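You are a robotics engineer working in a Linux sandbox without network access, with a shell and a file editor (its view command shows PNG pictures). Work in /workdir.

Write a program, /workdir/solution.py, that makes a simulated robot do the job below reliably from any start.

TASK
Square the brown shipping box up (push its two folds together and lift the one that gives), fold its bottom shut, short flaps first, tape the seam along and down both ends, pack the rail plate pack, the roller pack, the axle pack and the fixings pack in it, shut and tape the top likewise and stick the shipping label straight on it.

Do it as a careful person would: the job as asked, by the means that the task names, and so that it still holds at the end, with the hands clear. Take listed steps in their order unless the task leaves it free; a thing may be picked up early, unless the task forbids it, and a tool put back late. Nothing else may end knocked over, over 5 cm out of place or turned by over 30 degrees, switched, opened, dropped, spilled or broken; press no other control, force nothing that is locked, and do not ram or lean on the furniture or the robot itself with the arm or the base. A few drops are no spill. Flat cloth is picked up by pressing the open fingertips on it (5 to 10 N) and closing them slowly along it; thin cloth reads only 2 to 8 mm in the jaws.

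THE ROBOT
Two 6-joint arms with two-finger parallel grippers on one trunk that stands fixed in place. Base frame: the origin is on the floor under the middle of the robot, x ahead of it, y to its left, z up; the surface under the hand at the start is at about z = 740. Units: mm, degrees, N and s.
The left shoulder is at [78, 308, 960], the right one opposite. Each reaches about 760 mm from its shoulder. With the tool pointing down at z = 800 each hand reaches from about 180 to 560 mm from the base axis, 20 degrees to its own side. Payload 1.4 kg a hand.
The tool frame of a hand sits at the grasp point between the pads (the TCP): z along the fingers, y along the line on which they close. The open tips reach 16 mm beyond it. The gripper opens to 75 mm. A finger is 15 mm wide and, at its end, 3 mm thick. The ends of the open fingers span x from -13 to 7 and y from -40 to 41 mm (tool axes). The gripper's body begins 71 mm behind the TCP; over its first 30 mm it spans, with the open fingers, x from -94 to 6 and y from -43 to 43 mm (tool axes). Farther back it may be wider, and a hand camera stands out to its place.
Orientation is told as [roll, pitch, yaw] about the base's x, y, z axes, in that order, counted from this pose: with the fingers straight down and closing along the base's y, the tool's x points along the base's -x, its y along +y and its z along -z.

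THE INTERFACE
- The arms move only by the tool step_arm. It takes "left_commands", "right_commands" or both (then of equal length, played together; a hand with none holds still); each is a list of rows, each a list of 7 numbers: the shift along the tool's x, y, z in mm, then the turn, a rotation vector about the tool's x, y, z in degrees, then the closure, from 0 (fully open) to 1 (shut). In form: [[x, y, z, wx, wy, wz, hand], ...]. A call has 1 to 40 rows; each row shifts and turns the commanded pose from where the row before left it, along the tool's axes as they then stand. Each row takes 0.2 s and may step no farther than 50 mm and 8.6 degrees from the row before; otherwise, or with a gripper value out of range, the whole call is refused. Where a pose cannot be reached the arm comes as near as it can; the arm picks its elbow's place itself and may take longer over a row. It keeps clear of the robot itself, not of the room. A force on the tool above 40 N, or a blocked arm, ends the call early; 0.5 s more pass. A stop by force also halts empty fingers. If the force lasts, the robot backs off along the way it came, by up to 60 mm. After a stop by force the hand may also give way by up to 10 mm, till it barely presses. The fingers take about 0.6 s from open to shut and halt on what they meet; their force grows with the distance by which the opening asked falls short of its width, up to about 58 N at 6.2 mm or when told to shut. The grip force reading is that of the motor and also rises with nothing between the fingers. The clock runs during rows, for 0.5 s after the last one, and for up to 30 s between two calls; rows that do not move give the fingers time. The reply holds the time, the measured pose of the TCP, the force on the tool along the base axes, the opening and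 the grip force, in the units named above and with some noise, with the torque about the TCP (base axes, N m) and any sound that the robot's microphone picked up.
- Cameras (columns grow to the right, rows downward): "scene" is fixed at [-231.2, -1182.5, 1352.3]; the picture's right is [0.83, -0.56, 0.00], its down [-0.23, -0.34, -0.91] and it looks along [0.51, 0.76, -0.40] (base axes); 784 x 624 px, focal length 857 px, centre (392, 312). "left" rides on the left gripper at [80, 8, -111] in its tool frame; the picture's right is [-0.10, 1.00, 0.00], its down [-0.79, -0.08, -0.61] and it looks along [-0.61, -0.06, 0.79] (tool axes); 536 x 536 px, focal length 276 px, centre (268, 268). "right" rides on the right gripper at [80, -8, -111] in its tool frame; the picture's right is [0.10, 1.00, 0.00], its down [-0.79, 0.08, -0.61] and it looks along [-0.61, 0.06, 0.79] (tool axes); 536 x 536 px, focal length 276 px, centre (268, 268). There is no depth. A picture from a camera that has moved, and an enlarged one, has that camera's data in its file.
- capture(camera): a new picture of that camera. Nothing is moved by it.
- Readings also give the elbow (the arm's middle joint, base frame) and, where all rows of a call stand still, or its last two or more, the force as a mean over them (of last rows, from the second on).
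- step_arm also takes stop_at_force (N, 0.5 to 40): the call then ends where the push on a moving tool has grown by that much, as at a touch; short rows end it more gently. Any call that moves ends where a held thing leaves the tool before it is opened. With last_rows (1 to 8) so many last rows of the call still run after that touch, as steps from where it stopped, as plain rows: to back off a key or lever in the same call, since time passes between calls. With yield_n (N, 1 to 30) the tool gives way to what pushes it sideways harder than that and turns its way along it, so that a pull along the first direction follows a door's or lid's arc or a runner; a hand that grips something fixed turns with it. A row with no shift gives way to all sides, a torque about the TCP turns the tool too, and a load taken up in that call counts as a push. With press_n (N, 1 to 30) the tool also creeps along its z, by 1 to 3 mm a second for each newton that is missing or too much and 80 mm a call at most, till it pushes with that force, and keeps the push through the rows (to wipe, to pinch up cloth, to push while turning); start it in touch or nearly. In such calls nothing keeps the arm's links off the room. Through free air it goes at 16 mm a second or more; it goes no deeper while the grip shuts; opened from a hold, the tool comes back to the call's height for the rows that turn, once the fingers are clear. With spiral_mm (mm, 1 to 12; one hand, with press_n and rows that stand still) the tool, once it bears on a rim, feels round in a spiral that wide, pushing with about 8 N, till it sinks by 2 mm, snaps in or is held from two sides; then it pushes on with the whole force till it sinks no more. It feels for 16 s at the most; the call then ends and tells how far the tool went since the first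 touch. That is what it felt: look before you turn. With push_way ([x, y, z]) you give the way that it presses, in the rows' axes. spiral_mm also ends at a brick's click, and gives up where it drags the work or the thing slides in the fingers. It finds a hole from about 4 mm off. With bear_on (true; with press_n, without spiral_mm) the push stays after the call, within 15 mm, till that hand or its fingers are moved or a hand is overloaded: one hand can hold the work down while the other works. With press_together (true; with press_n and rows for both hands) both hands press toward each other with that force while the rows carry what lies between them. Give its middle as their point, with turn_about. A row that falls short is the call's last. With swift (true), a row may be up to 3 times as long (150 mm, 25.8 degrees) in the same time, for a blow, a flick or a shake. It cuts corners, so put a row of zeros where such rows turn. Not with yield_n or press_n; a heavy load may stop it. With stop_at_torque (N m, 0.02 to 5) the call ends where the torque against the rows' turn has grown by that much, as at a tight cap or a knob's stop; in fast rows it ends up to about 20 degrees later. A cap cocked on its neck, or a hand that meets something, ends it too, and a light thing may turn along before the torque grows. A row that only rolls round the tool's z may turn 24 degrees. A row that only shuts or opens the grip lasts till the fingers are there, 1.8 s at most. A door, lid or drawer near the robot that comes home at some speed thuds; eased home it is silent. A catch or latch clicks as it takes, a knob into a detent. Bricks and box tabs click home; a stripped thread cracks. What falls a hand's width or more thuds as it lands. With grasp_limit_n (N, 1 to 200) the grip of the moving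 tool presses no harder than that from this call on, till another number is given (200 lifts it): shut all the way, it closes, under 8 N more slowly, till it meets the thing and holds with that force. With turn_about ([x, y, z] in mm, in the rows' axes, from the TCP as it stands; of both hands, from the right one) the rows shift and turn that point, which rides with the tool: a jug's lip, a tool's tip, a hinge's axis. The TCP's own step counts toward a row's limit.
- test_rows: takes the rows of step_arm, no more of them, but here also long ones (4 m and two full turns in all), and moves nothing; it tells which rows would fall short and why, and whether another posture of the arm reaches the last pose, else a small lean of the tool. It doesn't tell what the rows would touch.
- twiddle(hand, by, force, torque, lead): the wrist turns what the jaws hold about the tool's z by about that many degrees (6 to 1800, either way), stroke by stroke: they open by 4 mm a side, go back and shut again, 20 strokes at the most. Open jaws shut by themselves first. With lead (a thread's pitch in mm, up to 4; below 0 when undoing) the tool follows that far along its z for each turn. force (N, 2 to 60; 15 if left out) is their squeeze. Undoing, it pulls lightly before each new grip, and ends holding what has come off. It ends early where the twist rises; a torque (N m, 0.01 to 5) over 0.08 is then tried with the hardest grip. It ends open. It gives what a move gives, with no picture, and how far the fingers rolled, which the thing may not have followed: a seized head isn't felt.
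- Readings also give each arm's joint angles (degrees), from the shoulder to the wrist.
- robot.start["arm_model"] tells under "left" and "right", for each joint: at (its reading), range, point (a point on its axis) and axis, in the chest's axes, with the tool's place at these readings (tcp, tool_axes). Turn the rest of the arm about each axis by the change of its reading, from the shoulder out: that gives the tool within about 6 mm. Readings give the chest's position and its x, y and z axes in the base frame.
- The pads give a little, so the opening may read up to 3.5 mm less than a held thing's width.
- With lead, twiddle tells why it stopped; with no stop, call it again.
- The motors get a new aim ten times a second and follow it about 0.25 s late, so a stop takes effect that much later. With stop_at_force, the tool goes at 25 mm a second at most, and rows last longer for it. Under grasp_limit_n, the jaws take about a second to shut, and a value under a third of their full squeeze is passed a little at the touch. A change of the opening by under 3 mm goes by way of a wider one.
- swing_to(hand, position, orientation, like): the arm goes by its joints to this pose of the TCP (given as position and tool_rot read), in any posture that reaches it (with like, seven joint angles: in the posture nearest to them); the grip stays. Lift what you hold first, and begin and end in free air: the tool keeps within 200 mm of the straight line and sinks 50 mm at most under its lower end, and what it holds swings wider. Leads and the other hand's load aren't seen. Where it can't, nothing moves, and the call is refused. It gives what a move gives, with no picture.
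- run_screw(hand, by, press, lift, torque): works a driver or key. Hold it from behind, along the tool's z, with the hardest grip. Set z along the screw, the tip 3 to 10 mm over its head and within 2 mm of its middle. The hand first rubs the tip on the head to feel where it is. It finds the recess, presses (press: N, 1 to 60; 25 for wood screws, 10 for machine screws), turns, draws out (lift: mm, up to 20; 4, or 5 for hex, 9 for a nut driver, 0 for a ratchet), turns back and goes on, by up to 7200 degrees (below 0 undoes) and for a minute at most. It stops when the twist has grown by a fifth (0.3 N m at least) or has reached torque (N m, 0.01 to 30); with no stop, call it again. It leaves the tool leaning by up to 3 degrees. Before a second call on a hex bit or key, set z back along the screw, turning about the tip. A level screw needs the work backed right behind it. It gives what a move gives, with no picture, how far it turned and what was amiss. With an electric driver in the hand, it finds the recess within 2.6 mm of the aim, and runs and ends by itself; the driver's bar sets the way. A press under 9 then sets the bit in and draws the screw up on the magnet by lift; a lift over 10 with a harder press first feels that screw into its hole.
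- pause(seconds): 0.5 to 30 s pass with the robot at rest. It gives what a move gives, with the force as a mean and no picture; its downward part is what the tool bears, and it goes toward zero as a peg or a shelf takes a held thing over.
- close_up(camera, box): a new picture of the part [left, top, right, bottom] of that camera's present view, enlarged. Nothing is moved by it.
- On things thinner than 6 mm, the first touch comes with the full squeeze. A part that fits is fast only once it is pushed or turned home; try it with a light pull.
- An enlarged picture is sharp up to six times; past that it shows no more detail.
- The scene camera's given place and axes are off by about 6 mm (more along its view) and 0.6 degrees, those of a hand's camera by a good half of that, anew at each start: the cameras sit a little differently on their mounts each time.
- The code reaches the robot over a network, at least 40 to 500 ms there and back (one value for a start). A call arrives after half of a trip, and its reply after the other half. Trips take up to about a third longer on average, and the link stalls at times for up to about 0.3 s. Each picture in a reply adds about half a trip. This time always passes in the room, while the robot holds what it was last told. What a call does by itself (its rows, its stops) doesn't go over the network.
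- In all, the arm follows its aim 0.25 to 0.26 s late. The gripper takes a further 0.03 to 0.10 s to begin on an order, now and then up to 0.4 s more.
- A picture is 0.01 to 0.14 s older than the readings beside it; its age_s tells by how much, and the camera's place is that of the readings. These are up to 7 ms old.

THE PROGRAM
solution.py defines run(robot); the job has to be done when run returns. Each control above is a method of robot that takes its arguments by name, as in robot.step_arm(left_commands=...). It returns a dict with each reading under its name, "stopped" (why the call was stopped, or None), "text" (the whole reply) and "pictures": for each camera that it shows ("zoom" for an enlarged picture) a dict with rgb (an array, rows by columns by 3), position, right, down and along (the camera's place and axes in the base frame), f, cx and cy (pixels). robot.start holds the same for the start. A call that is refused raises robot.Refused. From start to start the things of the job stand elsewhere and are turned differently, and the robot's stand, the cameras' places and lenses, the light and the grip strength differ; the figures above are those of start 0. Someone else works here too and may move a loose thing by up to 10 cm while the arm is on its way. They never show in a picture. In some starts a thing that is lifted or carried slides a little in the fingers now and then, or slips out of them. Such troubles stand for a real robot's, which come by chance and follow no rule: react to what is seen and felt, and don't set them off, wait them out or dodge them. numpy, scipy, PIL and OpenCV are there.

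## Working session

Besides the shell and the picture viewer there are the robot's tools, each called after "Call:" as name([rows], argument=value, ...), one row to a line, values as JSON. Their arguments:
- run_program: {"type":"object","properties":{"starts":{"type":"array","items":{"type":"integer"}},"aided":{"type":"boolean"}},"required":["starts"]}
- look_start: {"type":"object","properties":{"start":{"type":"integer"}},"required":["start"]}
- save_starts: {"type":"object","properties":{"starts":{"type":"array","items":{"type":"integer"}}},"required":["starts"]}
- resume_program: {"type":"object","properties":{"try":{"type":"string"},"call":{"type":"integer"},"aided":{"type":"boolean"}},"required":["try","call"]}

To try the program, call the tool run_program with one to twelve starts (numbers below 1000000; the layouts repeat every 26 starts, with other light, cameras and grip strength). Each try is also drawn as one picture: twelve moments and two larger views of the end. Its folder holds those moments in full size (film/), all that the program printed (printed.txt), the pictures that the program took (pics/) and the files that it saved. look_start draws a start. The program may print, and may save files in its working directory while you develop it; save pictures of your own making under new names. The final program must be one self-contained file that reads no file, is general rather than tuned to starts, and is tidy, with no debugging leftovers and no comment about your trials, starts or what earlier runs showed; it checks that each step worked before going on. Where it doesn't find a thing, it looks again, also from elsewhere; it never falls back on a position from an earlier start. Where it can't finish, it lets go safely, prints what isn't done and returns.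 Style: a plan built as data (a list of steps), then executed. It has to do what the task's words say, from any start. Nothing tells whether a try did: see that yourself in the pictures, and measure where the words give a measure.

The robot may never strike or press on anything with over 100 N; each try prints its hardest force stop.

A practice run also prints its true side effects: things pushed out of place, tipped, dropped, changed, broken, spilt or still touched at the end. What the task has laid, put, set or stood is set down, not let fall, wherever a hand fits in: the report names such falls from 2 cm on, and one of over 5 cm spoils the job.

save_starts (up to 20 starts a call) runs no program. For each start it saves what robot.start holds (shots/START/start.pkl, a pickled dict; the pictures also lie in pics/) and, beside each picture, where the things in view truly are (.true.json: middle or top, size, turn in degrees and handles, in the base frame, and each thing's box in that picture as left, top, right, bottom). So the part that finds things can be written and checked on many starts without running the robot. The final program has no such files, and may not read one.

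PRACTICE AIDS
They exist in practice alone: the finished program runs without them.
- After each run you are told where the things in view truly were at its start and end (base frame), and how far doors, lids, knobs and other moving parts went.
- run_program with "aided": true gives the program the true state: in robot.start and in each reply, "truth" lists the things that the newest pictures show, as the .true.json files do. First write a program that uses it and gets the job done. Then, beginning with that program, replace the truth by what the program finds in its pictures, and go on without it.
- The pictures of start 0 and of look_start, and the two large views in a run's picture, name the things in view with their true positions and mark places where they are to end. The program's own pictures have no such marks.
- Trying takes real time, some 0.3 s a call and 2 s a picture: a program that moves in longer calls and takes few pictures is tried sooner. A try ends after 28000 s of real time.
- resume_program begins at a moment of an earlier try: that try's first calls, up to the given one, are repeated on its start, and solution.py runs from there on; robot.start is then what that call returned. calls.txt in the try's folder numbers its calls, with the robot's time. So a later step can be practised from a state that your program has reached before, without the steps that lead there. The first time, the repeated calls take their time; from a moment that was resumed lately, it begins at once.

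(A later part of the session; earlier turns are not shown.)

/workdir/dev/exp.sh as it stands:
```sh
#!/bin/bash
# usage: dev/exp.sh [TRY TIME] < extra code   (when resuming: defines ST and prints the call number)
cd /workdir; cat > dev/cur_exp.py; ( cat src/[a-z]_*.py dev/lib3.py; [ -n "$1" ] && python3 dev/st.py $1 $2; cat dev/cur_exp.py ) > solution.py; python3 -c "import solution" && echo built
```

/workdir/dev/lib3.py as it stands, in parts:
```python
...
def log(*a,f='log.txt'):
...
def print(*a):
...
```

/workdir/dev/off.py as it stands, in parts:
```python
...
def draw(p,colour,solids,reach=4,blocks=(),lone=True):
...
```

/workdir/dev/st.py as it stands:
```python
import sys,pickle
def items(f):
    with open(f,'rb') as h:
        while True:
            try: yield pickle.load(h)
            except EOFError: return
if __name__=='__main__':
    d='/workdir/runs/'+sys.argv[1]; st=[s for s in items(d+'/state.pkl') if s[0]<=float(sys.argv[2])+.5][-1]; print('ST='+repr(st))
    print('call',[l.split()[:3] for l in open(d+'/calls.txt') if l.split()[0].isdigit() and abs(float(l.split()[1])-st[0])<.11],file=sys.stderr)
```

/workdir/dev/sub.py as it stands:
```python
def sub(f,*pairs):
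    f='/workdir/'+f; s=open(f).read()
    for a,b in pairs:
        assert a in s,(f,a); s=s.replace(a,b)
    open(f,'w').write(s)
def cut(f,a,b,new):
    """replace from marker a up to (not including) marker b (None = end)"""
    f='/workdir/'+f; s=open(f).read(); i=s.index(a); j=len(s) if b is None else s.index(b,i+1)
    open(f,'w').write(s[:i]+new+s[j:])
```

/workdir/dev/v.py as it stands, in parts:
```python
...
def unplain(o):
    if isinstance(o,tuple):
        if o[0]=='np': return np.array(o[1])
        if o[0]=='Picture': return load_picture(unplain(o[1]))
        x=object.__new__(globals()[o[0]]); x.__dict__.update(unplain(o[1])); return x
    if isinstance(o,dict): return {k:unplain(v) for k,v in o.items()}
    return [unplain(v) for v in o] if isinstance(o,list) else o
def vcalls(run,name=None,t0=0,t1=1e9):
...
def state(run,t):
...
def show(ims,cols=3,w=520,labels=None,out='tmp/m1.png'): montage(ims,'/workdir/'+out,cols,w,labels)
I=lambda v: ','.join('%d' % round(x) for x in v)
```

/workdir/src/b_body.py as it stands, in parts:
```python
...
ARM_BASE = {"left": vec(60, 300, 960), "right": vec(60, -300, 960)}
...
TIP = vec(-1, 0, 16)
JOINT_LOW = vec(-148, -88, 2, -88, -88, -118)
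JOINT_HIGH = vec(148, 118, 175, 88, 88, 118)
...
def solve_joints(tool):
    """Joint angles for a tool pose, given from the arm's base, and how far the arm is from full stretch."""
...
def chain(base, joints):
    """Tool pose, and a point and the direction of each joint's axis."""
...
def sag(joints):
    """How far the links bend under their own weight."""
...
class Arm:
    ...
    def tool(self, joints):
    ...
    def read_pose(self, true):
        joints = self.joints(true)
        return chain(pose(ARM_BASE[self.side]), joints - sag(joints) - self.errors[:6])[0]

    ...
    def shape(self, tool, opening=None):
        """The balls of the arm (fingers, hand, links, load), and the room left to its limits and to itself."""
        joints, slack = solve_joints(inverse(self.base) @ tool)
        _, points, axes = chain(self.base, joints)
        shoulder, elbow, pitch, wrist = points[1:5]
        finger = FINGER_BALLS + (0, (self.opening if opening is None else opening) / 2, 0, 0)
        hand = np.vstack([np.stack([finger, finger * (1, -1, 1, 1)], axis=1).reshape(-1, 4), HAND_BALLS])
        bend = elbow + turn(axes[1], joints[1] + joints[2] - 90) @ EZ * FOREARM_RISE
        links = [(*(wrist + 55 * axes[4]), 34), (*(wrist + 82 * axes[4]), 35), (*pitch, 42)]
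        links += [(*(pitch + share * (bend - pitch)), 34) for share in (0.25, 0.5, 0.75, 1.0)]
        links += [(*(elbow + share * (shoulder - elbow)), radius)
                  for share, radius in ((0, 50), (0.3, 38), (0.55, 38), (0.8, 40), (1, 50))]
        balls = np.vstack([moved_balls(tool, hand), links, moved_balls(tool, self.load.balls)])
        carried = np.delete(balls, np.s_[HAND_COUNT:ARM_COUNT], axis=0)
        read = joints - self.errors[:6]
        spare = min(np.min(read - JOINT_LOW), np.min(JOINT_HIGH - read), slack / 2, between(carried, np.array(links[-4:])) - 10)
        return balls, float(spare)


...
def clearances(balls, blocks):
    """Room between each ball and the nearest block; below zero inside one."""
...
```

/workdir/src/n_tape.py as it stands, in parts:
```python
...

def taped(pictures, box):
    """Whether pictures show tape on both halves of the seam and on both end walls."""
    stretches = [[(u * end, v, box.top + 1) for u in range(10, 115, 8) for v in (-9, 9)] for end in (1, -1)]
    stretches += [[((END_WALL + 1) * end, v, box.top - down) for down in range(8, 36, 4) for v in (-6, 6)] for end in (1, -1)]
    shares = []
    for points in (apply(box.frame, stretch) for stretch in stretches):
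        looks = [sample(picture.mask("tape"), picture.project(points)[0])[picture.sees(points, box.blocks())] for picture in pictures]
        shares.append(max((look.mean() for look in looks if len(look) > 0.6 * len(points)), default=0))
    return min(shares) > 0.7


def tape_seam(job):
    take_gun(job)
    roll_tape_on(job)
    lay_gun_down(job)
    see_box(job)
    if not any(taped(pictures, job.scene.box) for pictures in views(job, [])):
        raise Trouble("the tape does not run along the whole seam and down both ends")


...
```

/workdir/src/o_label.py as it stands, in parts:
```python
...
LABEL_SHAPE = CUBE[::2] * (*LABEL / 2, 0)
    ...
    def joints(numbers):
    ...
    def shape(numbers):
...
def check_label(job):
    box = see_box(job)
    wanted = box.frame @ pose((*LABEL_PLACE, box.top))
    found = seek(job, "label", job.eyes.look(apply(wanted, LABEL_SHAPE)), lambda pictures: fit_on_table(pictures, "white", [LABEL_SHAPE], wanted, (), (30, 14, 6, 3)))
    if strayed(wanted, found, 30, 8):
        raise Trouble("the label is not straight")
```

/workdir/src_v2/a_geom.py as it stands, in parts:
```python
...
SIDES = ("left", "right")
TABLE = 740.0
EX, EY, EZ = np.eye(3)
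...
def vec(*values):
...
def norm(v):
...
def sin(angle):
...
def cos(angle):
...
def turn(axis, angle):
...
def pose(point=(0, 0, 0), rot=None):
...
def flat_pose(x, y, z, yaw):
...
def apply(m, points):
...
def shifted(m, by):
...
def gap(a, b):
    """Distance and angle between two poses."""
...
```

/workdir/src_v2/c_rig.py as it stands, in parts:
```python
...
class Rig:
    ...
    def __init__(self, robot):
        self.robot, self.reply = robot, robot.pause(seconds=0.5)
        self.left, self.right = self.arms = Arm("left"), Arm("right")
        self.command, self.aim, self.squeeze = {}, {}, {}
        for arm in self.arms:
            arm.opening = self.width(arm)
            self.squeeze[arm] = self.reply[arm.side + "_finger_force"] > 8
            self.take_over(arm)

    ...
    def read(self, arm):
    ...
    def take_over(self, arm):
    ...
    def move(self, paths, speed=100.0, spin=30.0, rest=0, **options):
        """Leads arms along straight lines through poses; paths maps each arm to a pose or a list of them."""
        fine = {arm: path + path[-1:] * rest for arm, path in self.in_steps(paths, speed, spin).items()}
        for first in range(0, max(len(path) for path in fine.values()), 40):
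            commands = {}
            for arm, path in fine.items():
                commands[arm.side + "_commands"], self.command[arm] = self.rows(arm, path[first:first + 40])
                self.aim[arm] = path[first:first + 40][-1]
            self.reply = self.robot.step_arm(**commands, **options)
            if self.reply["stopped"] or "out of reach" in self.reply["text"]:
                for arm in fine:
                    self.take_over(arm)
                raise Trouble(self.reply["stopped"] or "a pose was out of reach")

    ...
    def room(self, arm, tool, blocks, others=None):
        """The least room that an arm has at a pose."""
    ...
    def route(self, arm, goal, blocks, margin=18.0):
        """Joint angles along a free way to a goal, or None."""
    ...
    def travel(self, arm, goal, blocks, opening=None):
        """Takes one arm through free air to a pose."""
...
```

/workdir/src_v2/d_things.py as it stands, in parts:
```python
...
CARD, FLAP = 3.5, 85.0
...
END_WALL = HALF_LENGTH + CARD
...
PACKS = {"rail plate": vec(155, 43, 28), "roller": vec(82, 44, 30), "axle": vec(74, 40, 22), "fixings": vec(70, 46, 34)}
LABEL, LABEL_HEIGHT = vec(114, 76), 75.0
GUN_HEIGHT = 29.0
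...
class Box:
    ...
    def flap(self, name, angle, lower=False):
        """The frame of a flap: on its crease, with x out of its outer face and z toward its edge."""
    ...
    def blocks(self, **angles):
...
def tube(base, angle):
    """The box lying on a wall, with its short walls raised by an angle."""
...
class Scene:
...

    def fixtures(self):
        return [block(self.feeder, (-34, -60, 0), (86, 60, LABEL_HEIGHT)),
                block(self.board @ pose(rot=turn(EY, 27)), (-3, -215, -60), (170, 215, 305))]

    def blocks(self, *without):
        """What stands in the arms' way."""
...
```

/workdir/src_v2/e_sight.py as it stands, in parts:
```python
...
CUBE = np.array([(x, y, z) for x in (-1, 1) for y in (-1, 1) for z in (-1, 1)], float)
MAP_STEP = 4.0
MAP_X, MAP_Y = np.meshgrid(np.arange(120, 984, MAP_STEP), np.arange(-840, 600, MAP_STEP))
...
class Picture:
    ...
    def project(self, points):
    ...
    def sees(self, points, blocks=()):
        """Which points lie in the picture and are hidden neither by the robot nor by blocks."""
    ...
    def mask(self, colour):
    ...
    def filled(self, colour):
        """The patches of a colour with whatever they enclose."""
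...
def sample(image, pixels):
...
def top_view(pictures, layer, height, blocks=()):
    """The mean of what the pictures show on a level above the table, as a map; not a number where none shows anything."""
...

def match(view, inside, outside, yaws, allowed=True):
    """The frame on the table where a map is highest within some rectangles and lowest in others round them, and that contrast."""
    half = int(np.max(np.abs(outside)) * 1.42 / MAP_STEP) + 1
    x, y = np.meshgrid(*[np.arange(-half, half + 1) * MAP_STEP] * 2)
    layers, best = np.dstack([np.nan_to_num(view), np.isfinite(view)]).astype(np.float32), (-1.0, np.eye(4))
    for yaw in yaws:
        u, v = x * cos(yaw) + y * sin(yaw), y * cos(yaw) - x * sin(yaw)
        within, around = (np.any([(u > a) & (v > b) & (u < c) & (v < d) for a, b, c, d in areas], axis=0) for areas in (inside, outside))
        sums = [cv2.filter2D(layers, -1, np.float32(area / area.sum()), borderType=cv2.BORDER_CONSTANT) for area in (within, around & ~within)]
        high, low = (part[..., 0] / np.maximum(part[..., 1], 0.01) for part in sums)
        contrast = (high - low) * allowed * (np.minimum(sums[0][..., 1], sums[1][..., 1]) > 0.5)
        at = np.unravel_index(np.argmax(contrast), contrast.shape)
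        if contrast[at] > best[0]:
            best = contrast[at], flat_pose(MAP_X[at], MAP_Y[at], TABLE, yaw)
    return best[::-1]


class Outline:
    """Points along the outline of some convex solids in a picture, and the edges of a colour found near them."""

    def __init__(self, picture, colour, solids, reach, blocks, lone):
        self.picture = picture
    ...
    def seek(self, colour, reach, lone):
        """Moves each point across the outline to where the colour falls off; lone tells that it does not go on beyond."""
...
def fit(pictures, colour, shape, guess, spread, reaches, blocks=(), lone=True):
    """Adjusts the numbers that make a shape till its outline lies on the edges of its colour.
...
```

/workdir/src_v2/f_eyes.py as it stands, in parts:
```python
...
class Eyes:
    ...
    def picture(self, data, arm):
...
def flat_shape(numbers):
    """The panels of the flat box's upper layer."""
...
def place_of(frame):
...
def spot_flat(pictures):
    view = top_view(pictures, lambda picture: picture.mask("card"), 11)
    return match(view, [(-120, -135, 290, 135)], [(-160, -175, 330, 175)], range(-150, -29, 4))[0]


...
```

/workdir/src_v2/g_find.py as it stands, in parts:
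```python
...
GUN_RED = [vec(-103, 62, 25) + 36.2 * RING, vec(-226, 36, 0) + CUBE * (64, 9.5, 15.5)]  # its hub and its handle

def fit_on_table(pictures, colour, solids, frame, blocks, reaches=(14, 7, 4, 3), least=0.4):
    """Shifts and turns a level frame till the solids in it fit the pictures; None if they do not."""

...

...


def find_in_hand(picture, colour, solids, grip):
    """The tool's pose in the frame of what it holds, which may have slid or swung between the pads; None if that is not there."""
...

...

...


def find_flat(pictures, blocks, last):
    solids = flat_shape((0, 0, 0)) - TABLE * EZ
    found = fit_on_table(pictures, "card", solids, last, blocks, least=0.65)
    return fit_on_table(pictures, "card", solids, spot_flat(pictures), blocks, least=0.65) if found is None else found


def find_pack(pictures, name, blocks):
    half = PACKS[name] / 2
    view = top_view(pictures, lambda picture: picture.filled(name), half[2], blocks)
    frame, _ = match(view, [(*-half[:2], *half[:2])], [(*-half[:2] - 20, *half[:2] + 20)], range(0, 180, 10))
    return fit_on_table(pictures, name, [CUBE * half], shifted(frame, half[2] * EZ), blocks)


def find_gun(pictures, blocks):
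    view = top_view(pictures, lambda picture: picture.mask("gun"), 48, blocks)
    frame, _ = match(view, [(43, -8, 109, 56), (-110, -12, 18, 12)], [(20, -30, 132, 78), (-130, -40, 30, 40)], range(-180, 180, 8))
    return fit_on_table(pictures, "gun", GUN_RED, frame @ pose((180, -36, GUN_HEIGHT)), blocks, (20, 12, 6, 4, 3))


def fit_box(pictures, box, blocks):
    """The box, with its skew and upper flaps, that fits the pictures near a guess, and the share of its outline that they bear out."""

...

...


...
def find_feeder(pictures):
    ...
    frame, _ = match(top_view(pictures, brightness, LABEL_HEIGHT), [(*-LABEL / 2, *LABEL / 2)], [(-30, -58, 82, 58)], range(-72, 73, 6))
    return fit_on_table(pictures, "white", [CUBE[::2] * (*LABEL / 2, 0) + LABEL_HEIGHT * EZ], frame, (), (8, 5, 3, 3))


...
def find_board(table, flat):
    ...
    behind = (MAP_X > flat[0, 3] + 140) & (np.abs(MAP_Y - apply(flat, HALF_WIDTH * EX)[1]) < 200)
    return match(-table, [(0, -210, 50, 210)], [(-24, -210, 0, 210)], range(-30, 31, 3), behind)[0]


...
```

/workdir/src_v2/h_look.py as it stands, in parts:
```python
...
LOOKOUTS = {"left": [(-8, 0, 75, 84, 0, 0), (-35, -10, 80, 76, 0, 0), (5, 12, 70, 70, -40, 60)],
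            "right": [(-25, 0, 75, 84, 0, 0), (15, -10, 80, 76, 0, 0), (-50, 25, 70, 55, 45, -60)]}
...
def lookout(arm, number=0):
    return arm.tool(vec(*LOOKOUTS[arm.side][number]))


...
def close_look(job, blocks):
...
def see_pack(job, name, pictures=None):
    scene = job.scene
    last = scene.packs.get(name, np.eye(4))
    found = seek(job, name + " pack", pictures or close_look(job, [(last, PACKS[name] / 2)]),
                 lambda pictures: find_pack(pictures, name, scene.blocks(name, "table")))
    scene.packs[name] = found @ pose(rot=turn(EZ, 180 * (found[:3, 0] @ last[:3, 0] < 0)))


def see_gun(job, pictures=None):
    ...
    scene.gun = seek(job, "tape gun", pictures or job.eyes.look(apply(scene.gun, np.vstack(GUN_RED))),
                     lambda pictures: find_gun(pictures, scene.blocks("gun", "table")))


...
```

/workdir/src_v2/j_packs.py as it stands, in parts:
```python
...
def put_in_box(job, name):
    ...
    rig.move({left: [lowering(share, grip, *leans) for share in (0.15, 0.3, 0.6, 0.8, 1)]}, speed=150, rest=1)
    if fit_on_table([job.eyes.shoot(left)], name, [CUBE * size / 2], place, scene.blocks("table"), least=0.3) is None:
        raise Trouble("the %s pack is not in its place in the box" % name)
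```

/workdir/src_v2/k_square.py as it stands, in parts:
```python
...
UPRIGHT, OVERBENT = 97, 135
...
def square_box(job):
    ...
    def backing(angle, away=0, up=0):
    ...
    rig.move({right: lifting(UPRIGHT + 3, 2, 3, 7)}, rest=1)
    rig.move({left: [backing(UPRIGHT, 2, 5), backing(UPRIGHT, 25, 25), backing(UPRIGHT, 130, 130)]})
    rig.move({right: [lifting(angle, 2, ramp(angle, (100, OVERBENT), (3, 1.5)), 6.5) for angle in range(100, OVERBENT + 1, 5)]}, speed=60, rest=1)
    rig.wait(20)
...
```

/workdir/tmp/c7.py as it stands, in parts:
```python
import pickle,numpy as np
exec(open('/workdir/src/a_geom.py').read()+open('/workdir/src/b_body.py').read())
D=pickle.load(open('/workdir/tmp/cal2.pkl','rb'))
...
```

View /workdir/tmp/m1.png

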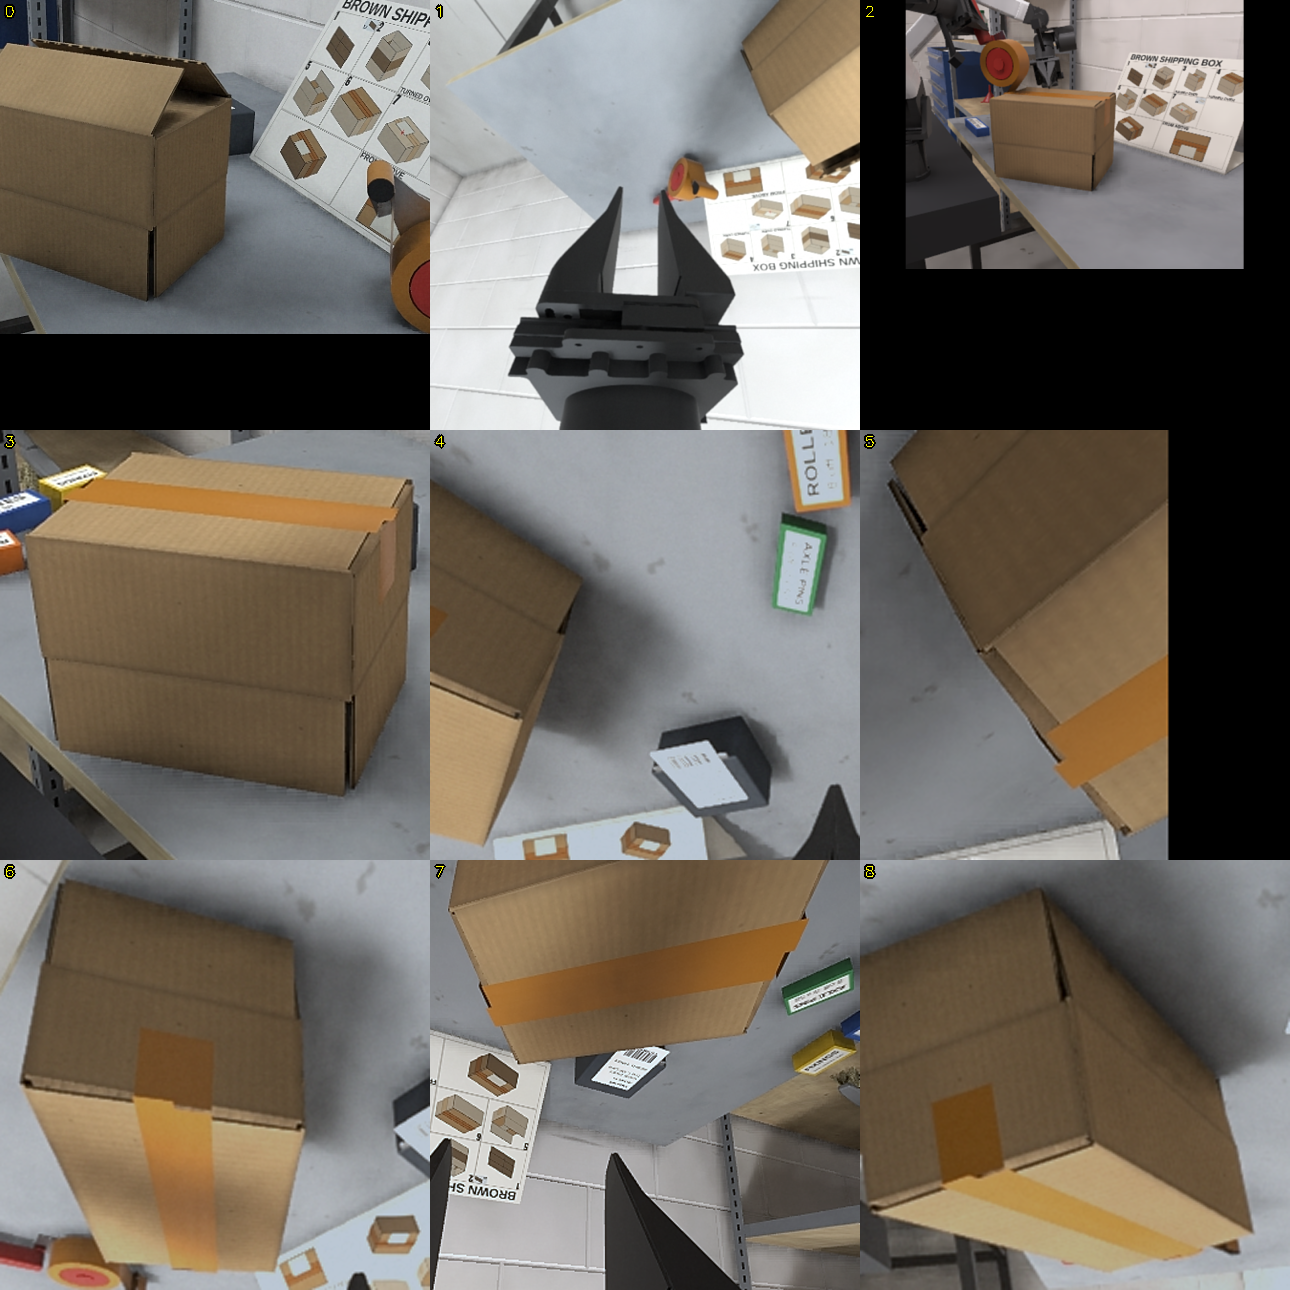

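```bash
cd /workdir && grep "^4[12][0-9] " runs/057_start39/moves.txt | cut -c1-160; cat > tmp/a.py <<'EOF'
exec(open('dev/v.py').read())
for t in (129,132):
    j=state('057_start39',t); L=j.rig.left; T=j.rig.aim[L]; b,sp=L.shape(T)
    print(j.time,T[:3,3],L.joints(T),sp,clearances(b,j.scene.blocks()).min(), solve_joints(shifted(j.rig.command[L],-ARM_BASE['left'])))
print({k:place_of(v) for k,v in j.scene.packs.items()})
EOF
python3 tmp/a.py; awk '$2>126 && $2<137' runs/057_start39/calls.txt | cut -c1-250; ls runs/057_start39/film; head -c 1500 runs/057_start39/printed.txt
```

```text
412 hold_seam L -65,-1,189 F-2,0,15 | b92/90/90/90 t0/?/1/0
419 travel R 180,0,147 F2,0,-4 
419   in_hand  gun -4,0,-1 0,-1,0
419   box 2 T1 418,-143,-54 s0 91,90,94,92 err -1,-3,-1 q0.72/0.5 W87 b92/90/90/90 t0/0/1/0
421 roll R 171,16,169 F-1,-2,0 | t0/-1/?/0 419,-139,876,-54 heard: thud
421 !! sound roll heard: thud
422 roll R 172,16,169 F1,0,0 | b92/90/83/82 422,-143,876,-54
422 !! Trouble: stopped in row 1 (right hand): the held thing left the tool; the commanded pose is now the measured one @tape_seam>roll_tape_on>roll>move
422 == let_go (744)
424 let_go L -34,-3,273 F1,0,0 R 189,29,193 F1,0,0 | b92/90/53/53 424,-147,876,-54
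426 jaws R 222,19,364 F0,0,0 
428 travel L -363,182,353 F1,1,1 
63 126.7 s step_arm
64 127.8 s step_arm
65 128.8 s step_arm
66 131.9 s step_arm
67 133.1 s step_arm
68 134.7 s step_arm
69 135.9 s step_arm
00_0s.png
01_21s.png
02_52s.png
03_91s.png
04_115s.png
05_145s.png
06_200s.png
07_259s.png
08_328s.png
09_385s.png
10_434s.png
11_450s.pngTraceback (most recent call last):
  File "/workdir/tmp/a.py", line 3, in <module>
    j=state('057_start39',t); L=j.rig.left; T=j.rig.aim[L]; b,sp=L.shape(T)
                                                                 ~~~~~~~^^^
  File "<string>", line 261, in shape
  File "<string>", line 272, in moved_balls
IndexError: too many indices for array: array is 1-dimensional, but 2 were indexed
```

```bash
cd /workdir && python3 - <<'EOF'
import sys; sys.path.insert(0,'dev')
from sub import *
sub('dev/v.py',("if o[0]=='np': return np.array(o[1])","if o[0]=='np': return np.array(o[1]) if o[1]!=[] else np.zeros((0,4))"))
sub('dev/lib3.py',("if o[0]=='np': return np.array(o[1])","if o[0]=='np': return np.array(o[1]) if o[1]!=[] else np.zeros((0,4))"))
EOF
cat >> tmp/a.py <<'EOF'
j=state('057_start28',424); g=j.rig; R=g.right; bl=j.scene.blocks()
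b,sp=R.shape(g.aim[R]); c=clearances(b,bl); print(sp,c.min(),c.argmin(),R.joints(g.aim[R]))
oth=g.left.shape(g.aim[g.left])[0]; print(g.room(R,lookout(R),bl,oth), g.left.joints(g.aim[g.left]))
for d in (5,10,20,40,60): print(g.room(R,shifted(g.aim[R],d*EZ),bl,oth),end=' ')
print(g.route(R,lookout(R),bl) is None)
ims=[]
for run,t in (('057_start48',487),('057_start28',114),('057_start48',158)):
    _,_,(pics,name,blocks)=next(vcalls(run,'find_pack',t,t)); j=state(run,t); half=PACKS[name]/2
    view = top_view(pics, lambda picture: picture.filled(name), half[2], blocks)
    frame, c = match(view, [(*-half[:2], *half[:2])], [(*-half[:2] - 20, *half[:2] + 20)], range(0, 180, 10)); print(name,place_of(frame),c,place_of(j.scene.packs[name]),j.scene.left_edge)
    for p in pics: ims.append(draw(p,name,[apply(j.scene.packs[name],CUBE*half)],4,blocks))
    ims+=[np.zeros((10,10,3),np.uint8)]*(3-len(pics))
show(ims,3,330)
EOF
python3 tmp/a.py
```

```text
128.8 [497.7   4.1 772.4] [-20.4  78.4  40.7  54.5 -48.5 -14.1] 7.086763010840201 -6.7473021807501565 (array([-20.8,  77.4,  40.2,  50.9, -47.4, -14.6]), 13.68491423675431)
131.9 [541.1 147.7 883.8] [ -4.8  78.5  14.4  95.  -44.8   6.3] -11.45144214384203 48.85105505525837 (array([ -5.2,  77.2,  14.5,  91.4, -43.7,   5.8]), 0.000961952126090182)
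{'rail plate': array([459. , 281.2, -23.1]), 'roller': array([405.8, 211.8, -82.8]), 'axle': array([543.3, 336.9,  -1.2]), 'fixings': array([440.4, 374.8, -64.4])}
27.32530553733536 47.63908342724485 0 [-40.2  41.6  81.7  53.1  24.2 -79.2]
-14.388969762977695 [-8.  0. 75. 84. -0.  0.]
51.98967575657996 54.96288774092682 54.962909348656694 54.96295249264733 54.962995541568716 True
rail plate [408. 336.  10.] 0.73676443 [394.  335.1   5.7] 396.0
rail plate [472. 352.  10.] 0.5863432 [548.  364.    7.5] 500.0
fixings [480. 348.   0.] 0.552601 [520.  350.    6.2] 396.0
```

View /workdir/tmp/m1.png

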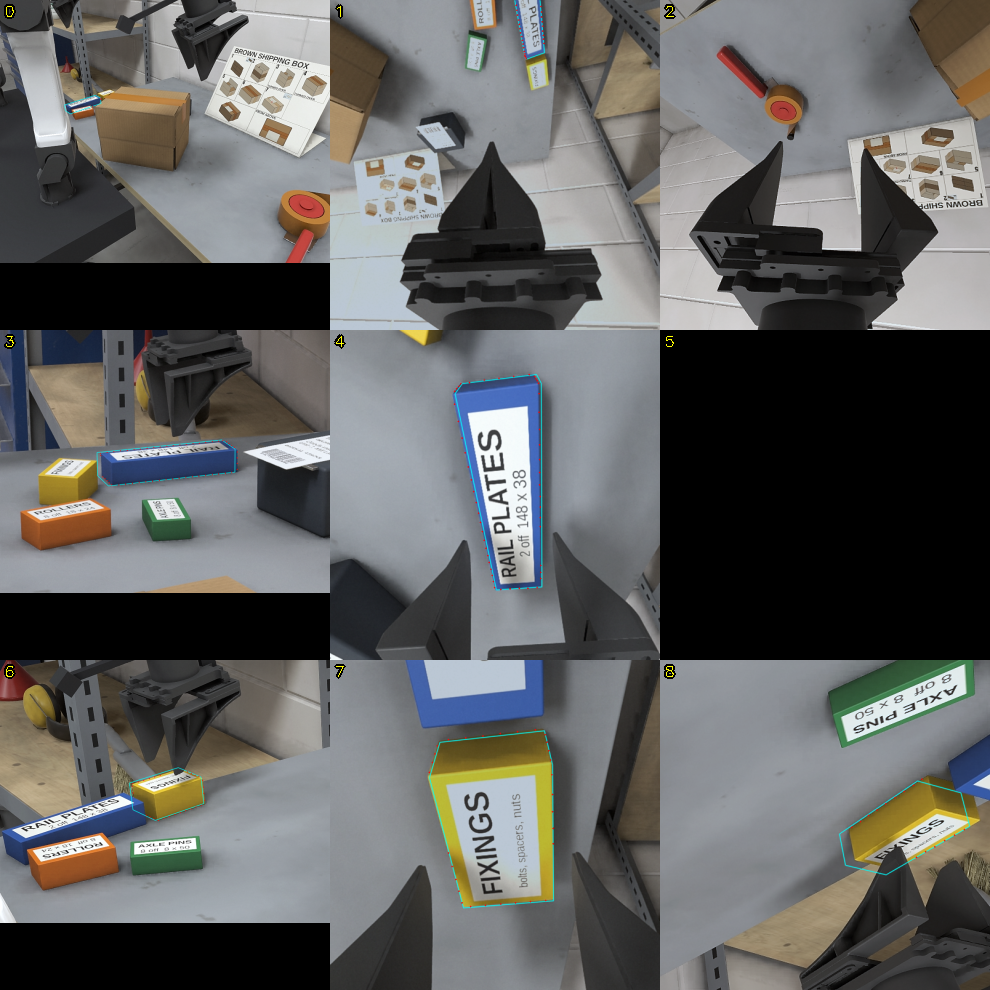

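```bash
cd /workdir && cp -r src src_v3 && python3 - <<'EOF'
import sys; sys.path.insert(0,'dev')
from sub import *
sub('src/b_body.py',
("JOINT_LOW = vec(-148, -88, 2, -88, -88, -118)","JOINT_LOW = vec(-148, -88, 31, -88, -88, -118)  # with a straighter elbow the force readings run wild"),
("""        return chain(pose(ARM_BASE[self.side]), joints - sag(joints) - self.errors[:6])[0]""",
 """        return chain(pose(ARM_BASE[self.side]), np.clip(joints - sag(joints) - self.errors[:6], JOINT_LOW, JOINT_HIGH))[0]"""),
("spare = min(np.min(read - JOINT_LOW), np.min(JOINT_HIGH - read), slack / 2, between","spare = min(np.delete(read - JOINT_LOW, 2).min(), np.min(JOINT_HIGH - read), slack / 2 - 2, between"))
sub('src/c_rig.py',("""                for arm in fine:
                    self.take_over(arm)""","""                for arm in self.arms:
                    self.take_over(arm)"""))
sub('src/h_look.py',("return arm.tool(vec(*LOOKOUTS[arm.side][number]))","return arm.tool(LOOKOUTS[arm.side][number] + arm.errors[:6])"),
("""    last = scene.packs.get(name, np.eye(4))
    found = seek(job, name + " pack", pictures or close_look(job, [(last, PACKS[name] / 2)]),
                 lambda pictures: find_pack(pictures, name, scene.blocks(name, "table")))""",
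"""    last = scene.packs.get(name, np.eye(4))
    found = seek(job, name + " pack", pictures or close_look(job, [(last, PACKS[name] / 2)]),
                 lambda pictures: find_pack(pictures, name, scene.blocks(name, "table"), last, scene.on_table(MAP_X, MAP_Y)))"""),
("""find_gun(pictures, scene.blocks("gun", "table")))""","""find_gun(pictures, scene.blocks("gun", "table"), scene.gun, scene.on_table(MAP_X, MAP_Y)))"""))
sub('src/d_things.py',("""    def fixtures(self):""","""    def on_table(self, x, y):
        return (x > self.front_edge) & (y < self.left_edge)

    def fixtures(self):"""))
cut('src/e_sight.py','def match(','class Outline','''def match(view, inside, outside, yaws, allowed=True):
    """The frame on the table where a map is highest within each of some rectangles and lowest in others round them."""
    half = int(np.max(np.abs(outside)) * 1.42 / MAP_STEP) + 1
    x, y = np.meshgrid(*[np.arange(-half, half + 1) * MAP_STEP] * 2)
    layers, best = np.dstack([np.nan_to_num(view), np.isfinite(view)]).astype(np.float32), (-1.0, np.eye(4))

    def mean(area):
        total, seen = cv2.split(cv2.filter2D(layers, -1, np.float32(area / area.sum()), borderType=cv2.BORDER_CONSTANT))
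        return total / np.where(seen > 0.4, seen, np.nan)

    for yaw in yaws:
        u, v = x * cos(yaw) + y * sin(yaw), y * cos(yaw) - x * sin(yaw)
        within, around = (np.array([(u > a) & (v > b) & (u < c) & (v < d) for a, b, c, d in areas]) for areas in (inside, outside))
        contrast = np.nan_to_num(np.min([mean(area) for area in within], axis=0) - mean(around.any(axis=0) & ~within.any(axis=0))) * allowed
        at = np.unravel_index(np.argmax(contrast), contrast.shape)
        if contrast[at] > best[0]:
            best = contrast[at], flat_pose(MAP_X[at], MAP_Y[at], TABLE, yaw)
    return best[1]


''')
sub('src/f_eyes.py',("range(-150, -29, 4))[0]","range(-150, -29, 4))"))
cut('src/g_find.py','def fit_on_table','def find_in_hand','''def fit_on_table(pictures, colour, solids, guesses, blocks, reaches=(14, 7, 4, 3), least=0.45):
    """Shifts and turns frames on their level till the solids in them fit the pictures; gives the best, or None if none does."""
    best = None
    for guess in (guess for guess in guesses if guess is not None):

        def placed(numbers, frame=guess):
            return pose(frame[:3, 3] + (*numbers[:2], 0), turn(EZ, numbers[2]) @ frame[:3, :3])

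        numbers, borne, unsure = fit(pictures, colour, lambda numbers: [apply(placed(numbers), solid) for solid in solids],
                                     (0, 0, 0), (15, 15, 15), reaches, blocks)
        if borne > least and max(unsure) < 4:
            best, least = placed(numbers), borne
    return best


''')
cut('src/g_find.py','def find_flat','def fit_box','''def find_flat(pictures, blocks, last):
    return fit_on_table(pictures, "card", flat_shape((0, 0, 0)) - TABLE * EZ, (last, spot_flat(pictures)), blocks, least=0.65)


def find_pack(pictures, name, blocks, last, area):
    half = PACKS[name] / 2
    view = top_view(pictures, lambda picture: picture.filled(name), half[2], blocks)
    frame = match(view, [(*-half[:2], *half[:2])], [(*-half[:2] - 20, *half[:2] + 20)], range(0, 180, 10), area)
    return fit_on_table(pictures, name, [CUBE * half], (last, shifted(frame, half[2] * EZ)), blocks)


def find_gun(pictures, blocks, last, area):
    view = top_view(pictures, lambda picture: picture.mask("gun"), 48, blocks)
    frame = match(view, [(49, -2, 103, 52), (-110, -12, 18, 12)], [(20, -30, 132, 78), (-130, -40, 30, 40)], range(-180, 180, 8), area)
    return fit_on_table(pictures, "gun", GUN_RED, (last, frame @ pose((180, -36, GUN_HEIGHT))), blocks, (20, 12, 6, 4, 3))


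''')
sub('src/g_find.py',("frame, _ = match(","frame = match("),("+ LABEL_HEIGHT * EZ], frame, ()","+ LABEL_HEIGHT * EZ], [frame], ()"),("range(-30, 31, 3), behind)[0]","range(-30, 31, 3), behind)"))
sub('src/j_packs.py',("[CUBE * size / 2], place, scene","[CUBE * size / 2], [place], scene"))
sub('src/o_label.py',("[LABEL_SHAPE], wanted, ()","[LABEL_SHAPE], [wanted], ()"))
sub('src/k_square.py',("""    rig.move({left: [backing(UPRIGHT, 2, 5), backing(UPRIGHT, 25, 25), backing(UPRIGHT, 130, 130)]})
""","""    rig.move({left: [backing(UPRIGHT, 2, 5), backing(UPRIGHT, 35, 35)]})
    rig.travel(left, lookout(left), scene.blocks("box") + tube(flat, UPRIGHT + 8).blocks())
"""))
cut('src/n_tape.py','def taped','def tape_seam','''def taped(pictures, box):
    """Whether pictures show a strip that differs from the card on both its sides, along both halves of the seam and down both ends."""
    stretches = [[(u * end, 0, box.top + 1) for u in range(10, 115, 8)] for end in (1, -1)]
    stretches += [[((END_WALL + 1) * end, 0, box.top - down) for down in range(10, 36, 3)] for end in (1, -1)]

    def shows(picture, stretch):
        points = apply(box.frame, [np.add(stretch, v * EY) for v in (-45, -11, 11, 45)])
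        seen = picture.sees(points.reshape(-1, 3), box.blocks()).reshape(4, -1).all(axis=0)
        shades = np.log(sample(picture.rgb, picture.project(points)[0]) + 5)
        differs = np.linalg.norm(shades[1:3] - shades[::3].mean(axis=0), axis=2).min(axis=0) > 0.13
        return np.mean(seen & differs) > 0.65

    return all(any(shows(picture, stretch) for picture in pictures) for stretch in stretches)


''')
EOF
cat > tmp/a.py <<'EOF'
exec(open('dev/v.py').read())
for run in ('057_start28','057_start39','057_start42','057_start48'):
    for t,name,a in vcalls(run):
        if name in('find_pack','find_gun'):
            s=state(run,max(t,90)).scene; t0=time.time()
            last=None if t<75 else s.gun if name=='find_gun' else s.packs[a[1]]
            r=globals()[name](*a,last,s.on_table(MAP_X,MAP_Y)); r2=globals()[name](*a,None,s.on_table(MAP_X,MAP_Y))
            if r is None or r2 is None or gap(r,r2)[0]>4: print(run,round(t),name,a[1] if name=='find_pack' else '',len(a[0]),*[None if x is None else I(place_of(x)) for x in (r,r2)],'%.1f'%(time.time()-t0))
        if name=='taped': print(t,taped(*a))
EOF
python3 tmp/a.py
```

```text
Traceback (most recent call last):
  File "/workdir/tmp/a.py", line 7, in <module>
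    r=globals()[name](*a,last,s.on_table(MAP_X,MAP_Y)); r2=globals()[name](*a,None,s.on_table(MAP_X,MAP_Y))
                              ~~~~~~~~~~^^^^^^^^^^^^^
  File "<string>", line 598, in on_table
TypeError: '>' not supported between instances of 'float' and 'NoneType'
```

```bash
cd /workdir && sed -i 's/max(t,90)/max(t,100)/' tmp/a.py && python3 tmp/a.py; grep "^[6-9][0-9] " runs/057_start28/moves.txt | cut -c1-100 | tail -5
```

```text
057_start28 114 find_pack rail plate 2 548,363,8 469,352,8 0.8
057_start39 432 find_gun  3 None None 1.8
057_start39 432 find_gun  3 None None 1.8
057_start39 438 find_gun  3 None None 2.0
057_start39 443 find_gun  6 None None 2.4
057_start39 450 find_gun  9 None None 2.8
057_start42 138 find_pack roller 2 409,279,-3 None 1.0
057_start42 343 find_pack fixings 3 651,178,-85 None 0.7
057_start42 374 find_pack fixings 3 651,178,-84 None 0.7
057_start42 374 find_pack fixings 3 651,177,-84 None 0.7
057_start42 380 find_pack fixings 3 651,177,-84 None 0.7
057_start42 402 find_pack fixings 3 651,178,-85 None 0.7
057_start48 62 find_pack fixings 16 None None 2.0
057_start48 62 find_pack fixings 3 None None 0.6
057_start48 78 find_pack fixings 3 313,150,47 None 0.7
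057_start48 82 find_pack fixings 6 313,150,48 310,145,46 1.0
057_start48 139 find_pack fixings 2 314,152,47 None 0.6
057_start48 158 find_pack fixings 3 519,350,6 None 0.7
453.3 False
453.3 False
463.8 False
468.3 False
473.9 False
057_start48 481 find_pack rail plate 3 395,336,6 None 0.8
057_start48 481 find_pack rail plate 3 396,336,6 None 0.8
057_start48 487 find_pack rail plate 3 395,336,6 None 0.8
057_start48 492 find_pack rail plate 6 398,336,6 None 1.1
057_start48 498 find_pack rail plate 9 397,336,6 None 1.4
91   pack 2 rail 424,75,-5 err 0,-2,1 q0.95/0.6
94 take_pack L -299,55,44 F0,0,0 
95 settle L -299,52,38 F-1,-1,1 
97 take_pack L -298,53,8 F1,1,0 
99 grip L -300,53,6 F-1,0,0 
```

```bash
cd /workdir && cat > tmp/a.py <<'EOF'
exec(open('dev/v.py').read())
ims=[]
for run,t,nm in (('057_start48',62,'fixings'),('057_start42',374,'fixings'),('057_start42',138,'roller'),('057_start48',498,'rail plate'),('057_start28',114,'rail plate'),('057_start48',139,'fixings')):
    pics,name,blocks=[a for _,_,a in vcalls(run,'find_pack',t,t) if a[1]==nm][0]; s=state(run,max(t,100)).scene; half=PACKS[name]/2
    view = top_view(pics, lambda picture: picture.filled(name), half[2], blocks)
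    frame = match(view, [(*-half[:2], *half[:2])], [(*-half[:2] - 20, *half[:2] + 20)], range(0, 180, 10),s.on_table(MAP_X,MAP_Y)); print(name,place_of(frame),place_of(s.packs[name]))
    im=np.dstack([np.nan_to_num(view)*255]*2+[np.where(np.isnan(view),90,view*255)]).astype(np.uint8); im=cv2.resize(im,None,fx=4,fy=4,interpolation=0)
    for F,c in ((frame,(0,0,255)),(s.packs[name],(0,255,0))): cv2.polylines(im,[cv2.convexHull(np.int32(apply(F,CUBE*half)[:,:2]-(118,-842)))],True,c,1)
    x,y=np.int32(s.packs[name][:2,3]-(120,-840)); ims.append(im[y-170:y+170,max(0,x-170):max(0,x-170)+340])
_,_,(pics,box)=next(vcalls('057_start48','taped',474,474))
stretches = [[(u * end, 0, box.top + 1) for u in range(10, 115, 8)] for end in (1, -1)]
stretches += [[((END_WALL + 1) * end, 0, box.top - down) for down in range(10, 36, 3)] for end in (1, -1)]
for picture in pics:
    o=[]
    for stretch in stretches:
        points = apply(box.frame, [np.add(stretch, v * EY) for v in (-45, -11, 11, 45)])
        seen = picture.sees(points.reshape(-1, 3), box.blocks()).reshape(4, -1)
        shades = np.log(sample(picture.rgb, picture.project(points)[0]) + 5)
        o.append((seen.mean(1).round(1).tolist(),round(float(np.median(np.linalg.norm(shades[1:3] - shades[::3].mean(axis=0), axis=2).min(axis=0))),2)) if seen.any() else '')
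    print(picture.file[-12:],*o)
print(box.upper)
show(ims,3,340)
EOF
python3 tmp/a.py
```

```text
fixings [292. 132. 110.] [309.7 144.9  46.3]
fixings [644. 180.  70.] [650.8 177.8 -84.3]
roller [448. 292.  80.] [408.  280.   -3.3]
rail plate [448. 340.  10.] [394.  335.1   5.7]
rail plate [472. 352.  10.] [548.  364.    7.5]
fixings [300. 136. 120.] [309.7 144.9  46.3]
82_scene.png ([1.0, 1.0, 1.0, 1.0], 0.4) ([1.0, 1.0, 1.0, 1.0], 0.63) ([1.0, 1.0, 1.0, 0.0], 0.38) 
283_left.png ([0.0, 0.0, 0.0, 0.1], 0.02) ([0.0, 0.0, 0.0, 1.0], 0.25)  ([0.0, 0.0, 0.0, 1.0], 0.11)
84_right.png ([0.4, 0.4, 0.3, 0.2], 0.35)  ([0.6, 0.2, 0.1, 0.0], 0.38) 
87_scene.png ([1.0, 1.0, 1.0, 1.0], 0.32) ([1.0, 1.0, 1.0, 1.0], 0.53) ([1.0, 1.0, 1.0, 0.0], 0.35) 
288_left.png ([1.0, 1.0, 1.0, 1.0], 0.3) ([1.0, 1.0, 1.0, 1.0], 0.37)  ([0.0, 1.0, 1.0, 1.0], 0.39)
89_right.png ([1.0, 1.0, 1.0, 1.0], 0.53) ([1.0, 1.0, 1.0, 1.0], 0.53)  
92_scene.png ([1.0, 1.0, 1.0, 1.0], 0.44) ([1.0, 1.0, 1.0, 1.0], 0.62) ([1.0, 1.0, 1.0, 0.0], 0.4) 
293_left.png ([1.0, 1.0, 1.0, 1.0], 0.43) ([1.0, 1.0, 1.0, 1.0], 0.44)  ([0.0, 1.0, 1.0, 1.0], 0.8)
94_right.png    
{'left': 89.59336345782236, 'right': 89.46176308791536, 'far': 92.4394448028468, 'near': 93.58172281770132}
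```

View /workdir/tmp/m1.png

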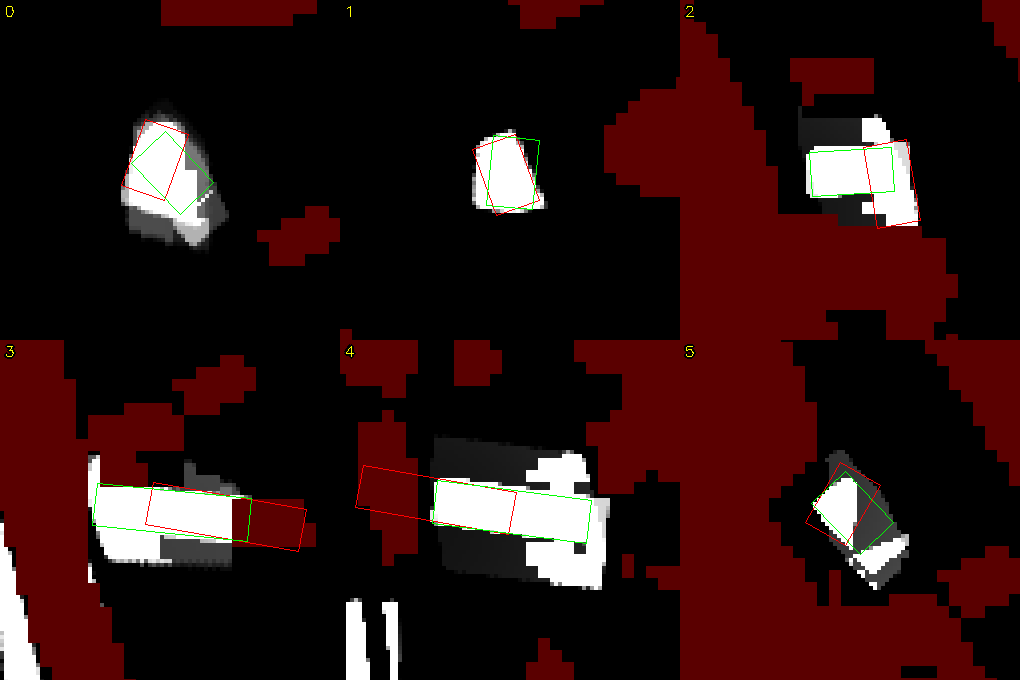

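```bash
cd /workdir && python3 - <<'EOF'
import sys; sys.path.insert(0,'dev')
from sub import *
sub('src/e_sight.py',("""    def mean(area):
        total, seen = cv2.split(cv2.filter2D(layers, -1, np.float32(area / area.sum()), borderType=cv2.BORDER_CONSTANT))
        return total / np.where(seen > 0.4, seen, np.nan)
""","""    def mean(area):
        total, seen = cv2.split(cv2.filter2D(layers, -1, np.float32(area / area.sum()), borderType=cv2.BORDER_CONSTANT))
        return total / np.where(seen > 0.4, seen, np.nan), seen
"""),("""        contrast = np.nan_to_num(np.min([mean(area) for area in within], axis=0) - mean(around.any(axis=0) & ~within.any(axis=0))) * allowed
""","""        high, seen = np.min([mean(area) for area in within], axis=0)
        contrast = np.nan_to_num(high - mean(around.any(axis=0) & ~within.any(axis=0))[0]) * (1 + seen) * allowed
"""))
sub('src/g_find.py',("""            best, least = placed(numbers), borne
""","""            best, least = placed(numbers), borne
        if least > 0.88:
            break
"""))
cut('src/g_find.py','def find_pack','def find_gun','''def find_pack(pictures, name, blocks, last, area):
    """Finds a pack that lies flat or on its side."""

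    def guesses():
        yield last
        for roll in (0, 90):
            half = np.abs(turn(EX, roll) @ PACKS[name]) / 2
            view = np.fmin(*(top_view(pictures, lambda picture: picture.filled(name), share * half[2], blocks) for share in (0.3, 1.7)))
            frame = match(view, [(*-half[:2], *half[:2])], [(*-half[:2] - 20, *half[:2] + 20)], range(0, 180, 10), area)
            yield from (frame @ pose(half[2] * EZ, turn(EZ, yaw) @ turn(EX, roll)) for yaw in (0, 35, -35, 70, -70))

    return fit_on_table(pictures, name, [CUBE * PACKS[name] / 2], guesses(), blocks, (20, 12, 6, 4, 3))


''')
cut('src/n_tape.py','def taped','def tape_seam','''def taped(pictures, box):
    """Whether pictures show a strip that differs from the card on both its sides, along both halves of the seam and down both ends."""
    stretches = [(box.frame, [(u * end, 0, box.top + 2) for u in range(10, 115, 8)]) for end in (1, -1)]
    stretches += [(box.flap(side, 0), [(CARD + 1, 0, -down) for down in range(4, 30, 3)]) for side in SIDES]

    def shows(picture, frame, line):
        points = apply(frame, [np.add(line, v * EY) for v in (-45, -11, 11, 45)])
        seen = picture.sees(points.reshape(-1, 3), box.blocks(far=90, near=90)).reshape(4, -1).all(axis=0)
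        shades = np.log(sample(picture.rgb, picture.project(points)[0]) + 5)
        differs = np.linalg.norm(shades[1:3] - shades[::3].mean(axis=0), axis=2).min(axis=0) > 0.15
        return np.mean(seen & differs) > 0.65

    return all(any(shows(picture, *stretch) for picture in pictures) for stretch in stretches)


''')
EOF
cat > tmp/a.py <<'EOF'
exec(open('dev/v.py').read())
for run in sys.argv[1:]:
    T=[]
    for t,name,a in vcalls(run):
        if name in('find_pack',):
            s=state(run,max(t,100)).scene; t0=time.time()
            last=s.gun if name=='find_gun' else s.packs[a[1]]
            r=globals()[name](*a[:3],last,s.on_table(MAP_X,MAP_Y)); T.append(time.time()-t0); r2=globals()[name](*a[:3],None,s.on_table(MAP_X,MAP_Y))
            if r is None or r2 is None or gap(r,r2)[0]>4 or r[2,2]<.9: print(run,round(t),name,a[1] if name=='find_pack' else '',len(a[0]),*[None if x is None else I([*place_of(x),x[2,2]]) for x in (r,r2)],'%.1f'%(time.time()-t0))
        if name=='taped': print(t,taped(*a))
    print(np.round(T,1))
EOF
python3 tmp/a.py 057_start28 057_start42 > tmp/o1 & python3 tmp/a.py 057_start39 057_start48; wait; cat tmp/o1
```

```text
[7.3 6.5 6.1 7.3 0.8 0.8 1.6 0.  2.3 1.8]
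453.3 False
453.3 True
463.8 False
468.3 True
473.9 True
057_start48 481 find_pack rail plate 3 395,336,6,1 None 2.9
[7.9 8.4 6.6 6.4 1.7 1.6 2.3 0.  0.  2.2 0.  1.3 0.  2.  1.4 1.8 2.  3.4 3.7]
[7.6 7.5 7.2 7.4 0.1 0.  0.  1.6 1.8 1.7]
057_start42 385 find_pack fixings 6 644,177,94,0 644,177,94,0 3.8
[7.5 7.2 8.3 7.5 0.6 0.  0.8 1.9 2.3 1.5 1.7 0.1 0.  1.7 2.2 2.4 1.9 1.8 1.9 1.7 2.4 1.6 1.3 1.4 1.4 1.1 1.2 1.1 1.9 1.3 1.5 1.5 1.2 1.2]
```

```bash
cd /workdir && python3 - <<'EOF'
import sys; sys.path.insert(0,'dev')
from sub import *
cut('src/g_find.py','def fit_on_table','def find_in_hand','''def fit_on_table(pictures, colour, solids, guesses, blocks, reaches=(14, 7, 4, 3), least=0.45):
    """Shifts and turns frames on their level till the solids in them fit the pictures.

    Gives the best, with a liking for upright ones, or None if none fits."""
    best = None
    for guess in (guess for guess in guesses if guess is not None):

        def placed(numbers, frame=guess):
            return pose(frame[:3, 3] + (*numbers[:2], 0), turn(EZ, numbers[2]) @ frame[:3, :3])

        liking = 0.8 + 0.2 * guess[2, 2]
        if least > 0.86 * liking:
            break
        numbers, borne, unsure = fit(pictures, colour, lambda numbers: [apply(placed(numbers), solid) for solid in solids],
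                                     (0, 0, 0), (15, 15, 15), reaches, blocks)
        if borne * liking > least and max(unsure) < 4:
            best, least = placed(numbers), borne * liking
    return best


''')
EOF
echo | dev/exp.sh
```

```text
built
```

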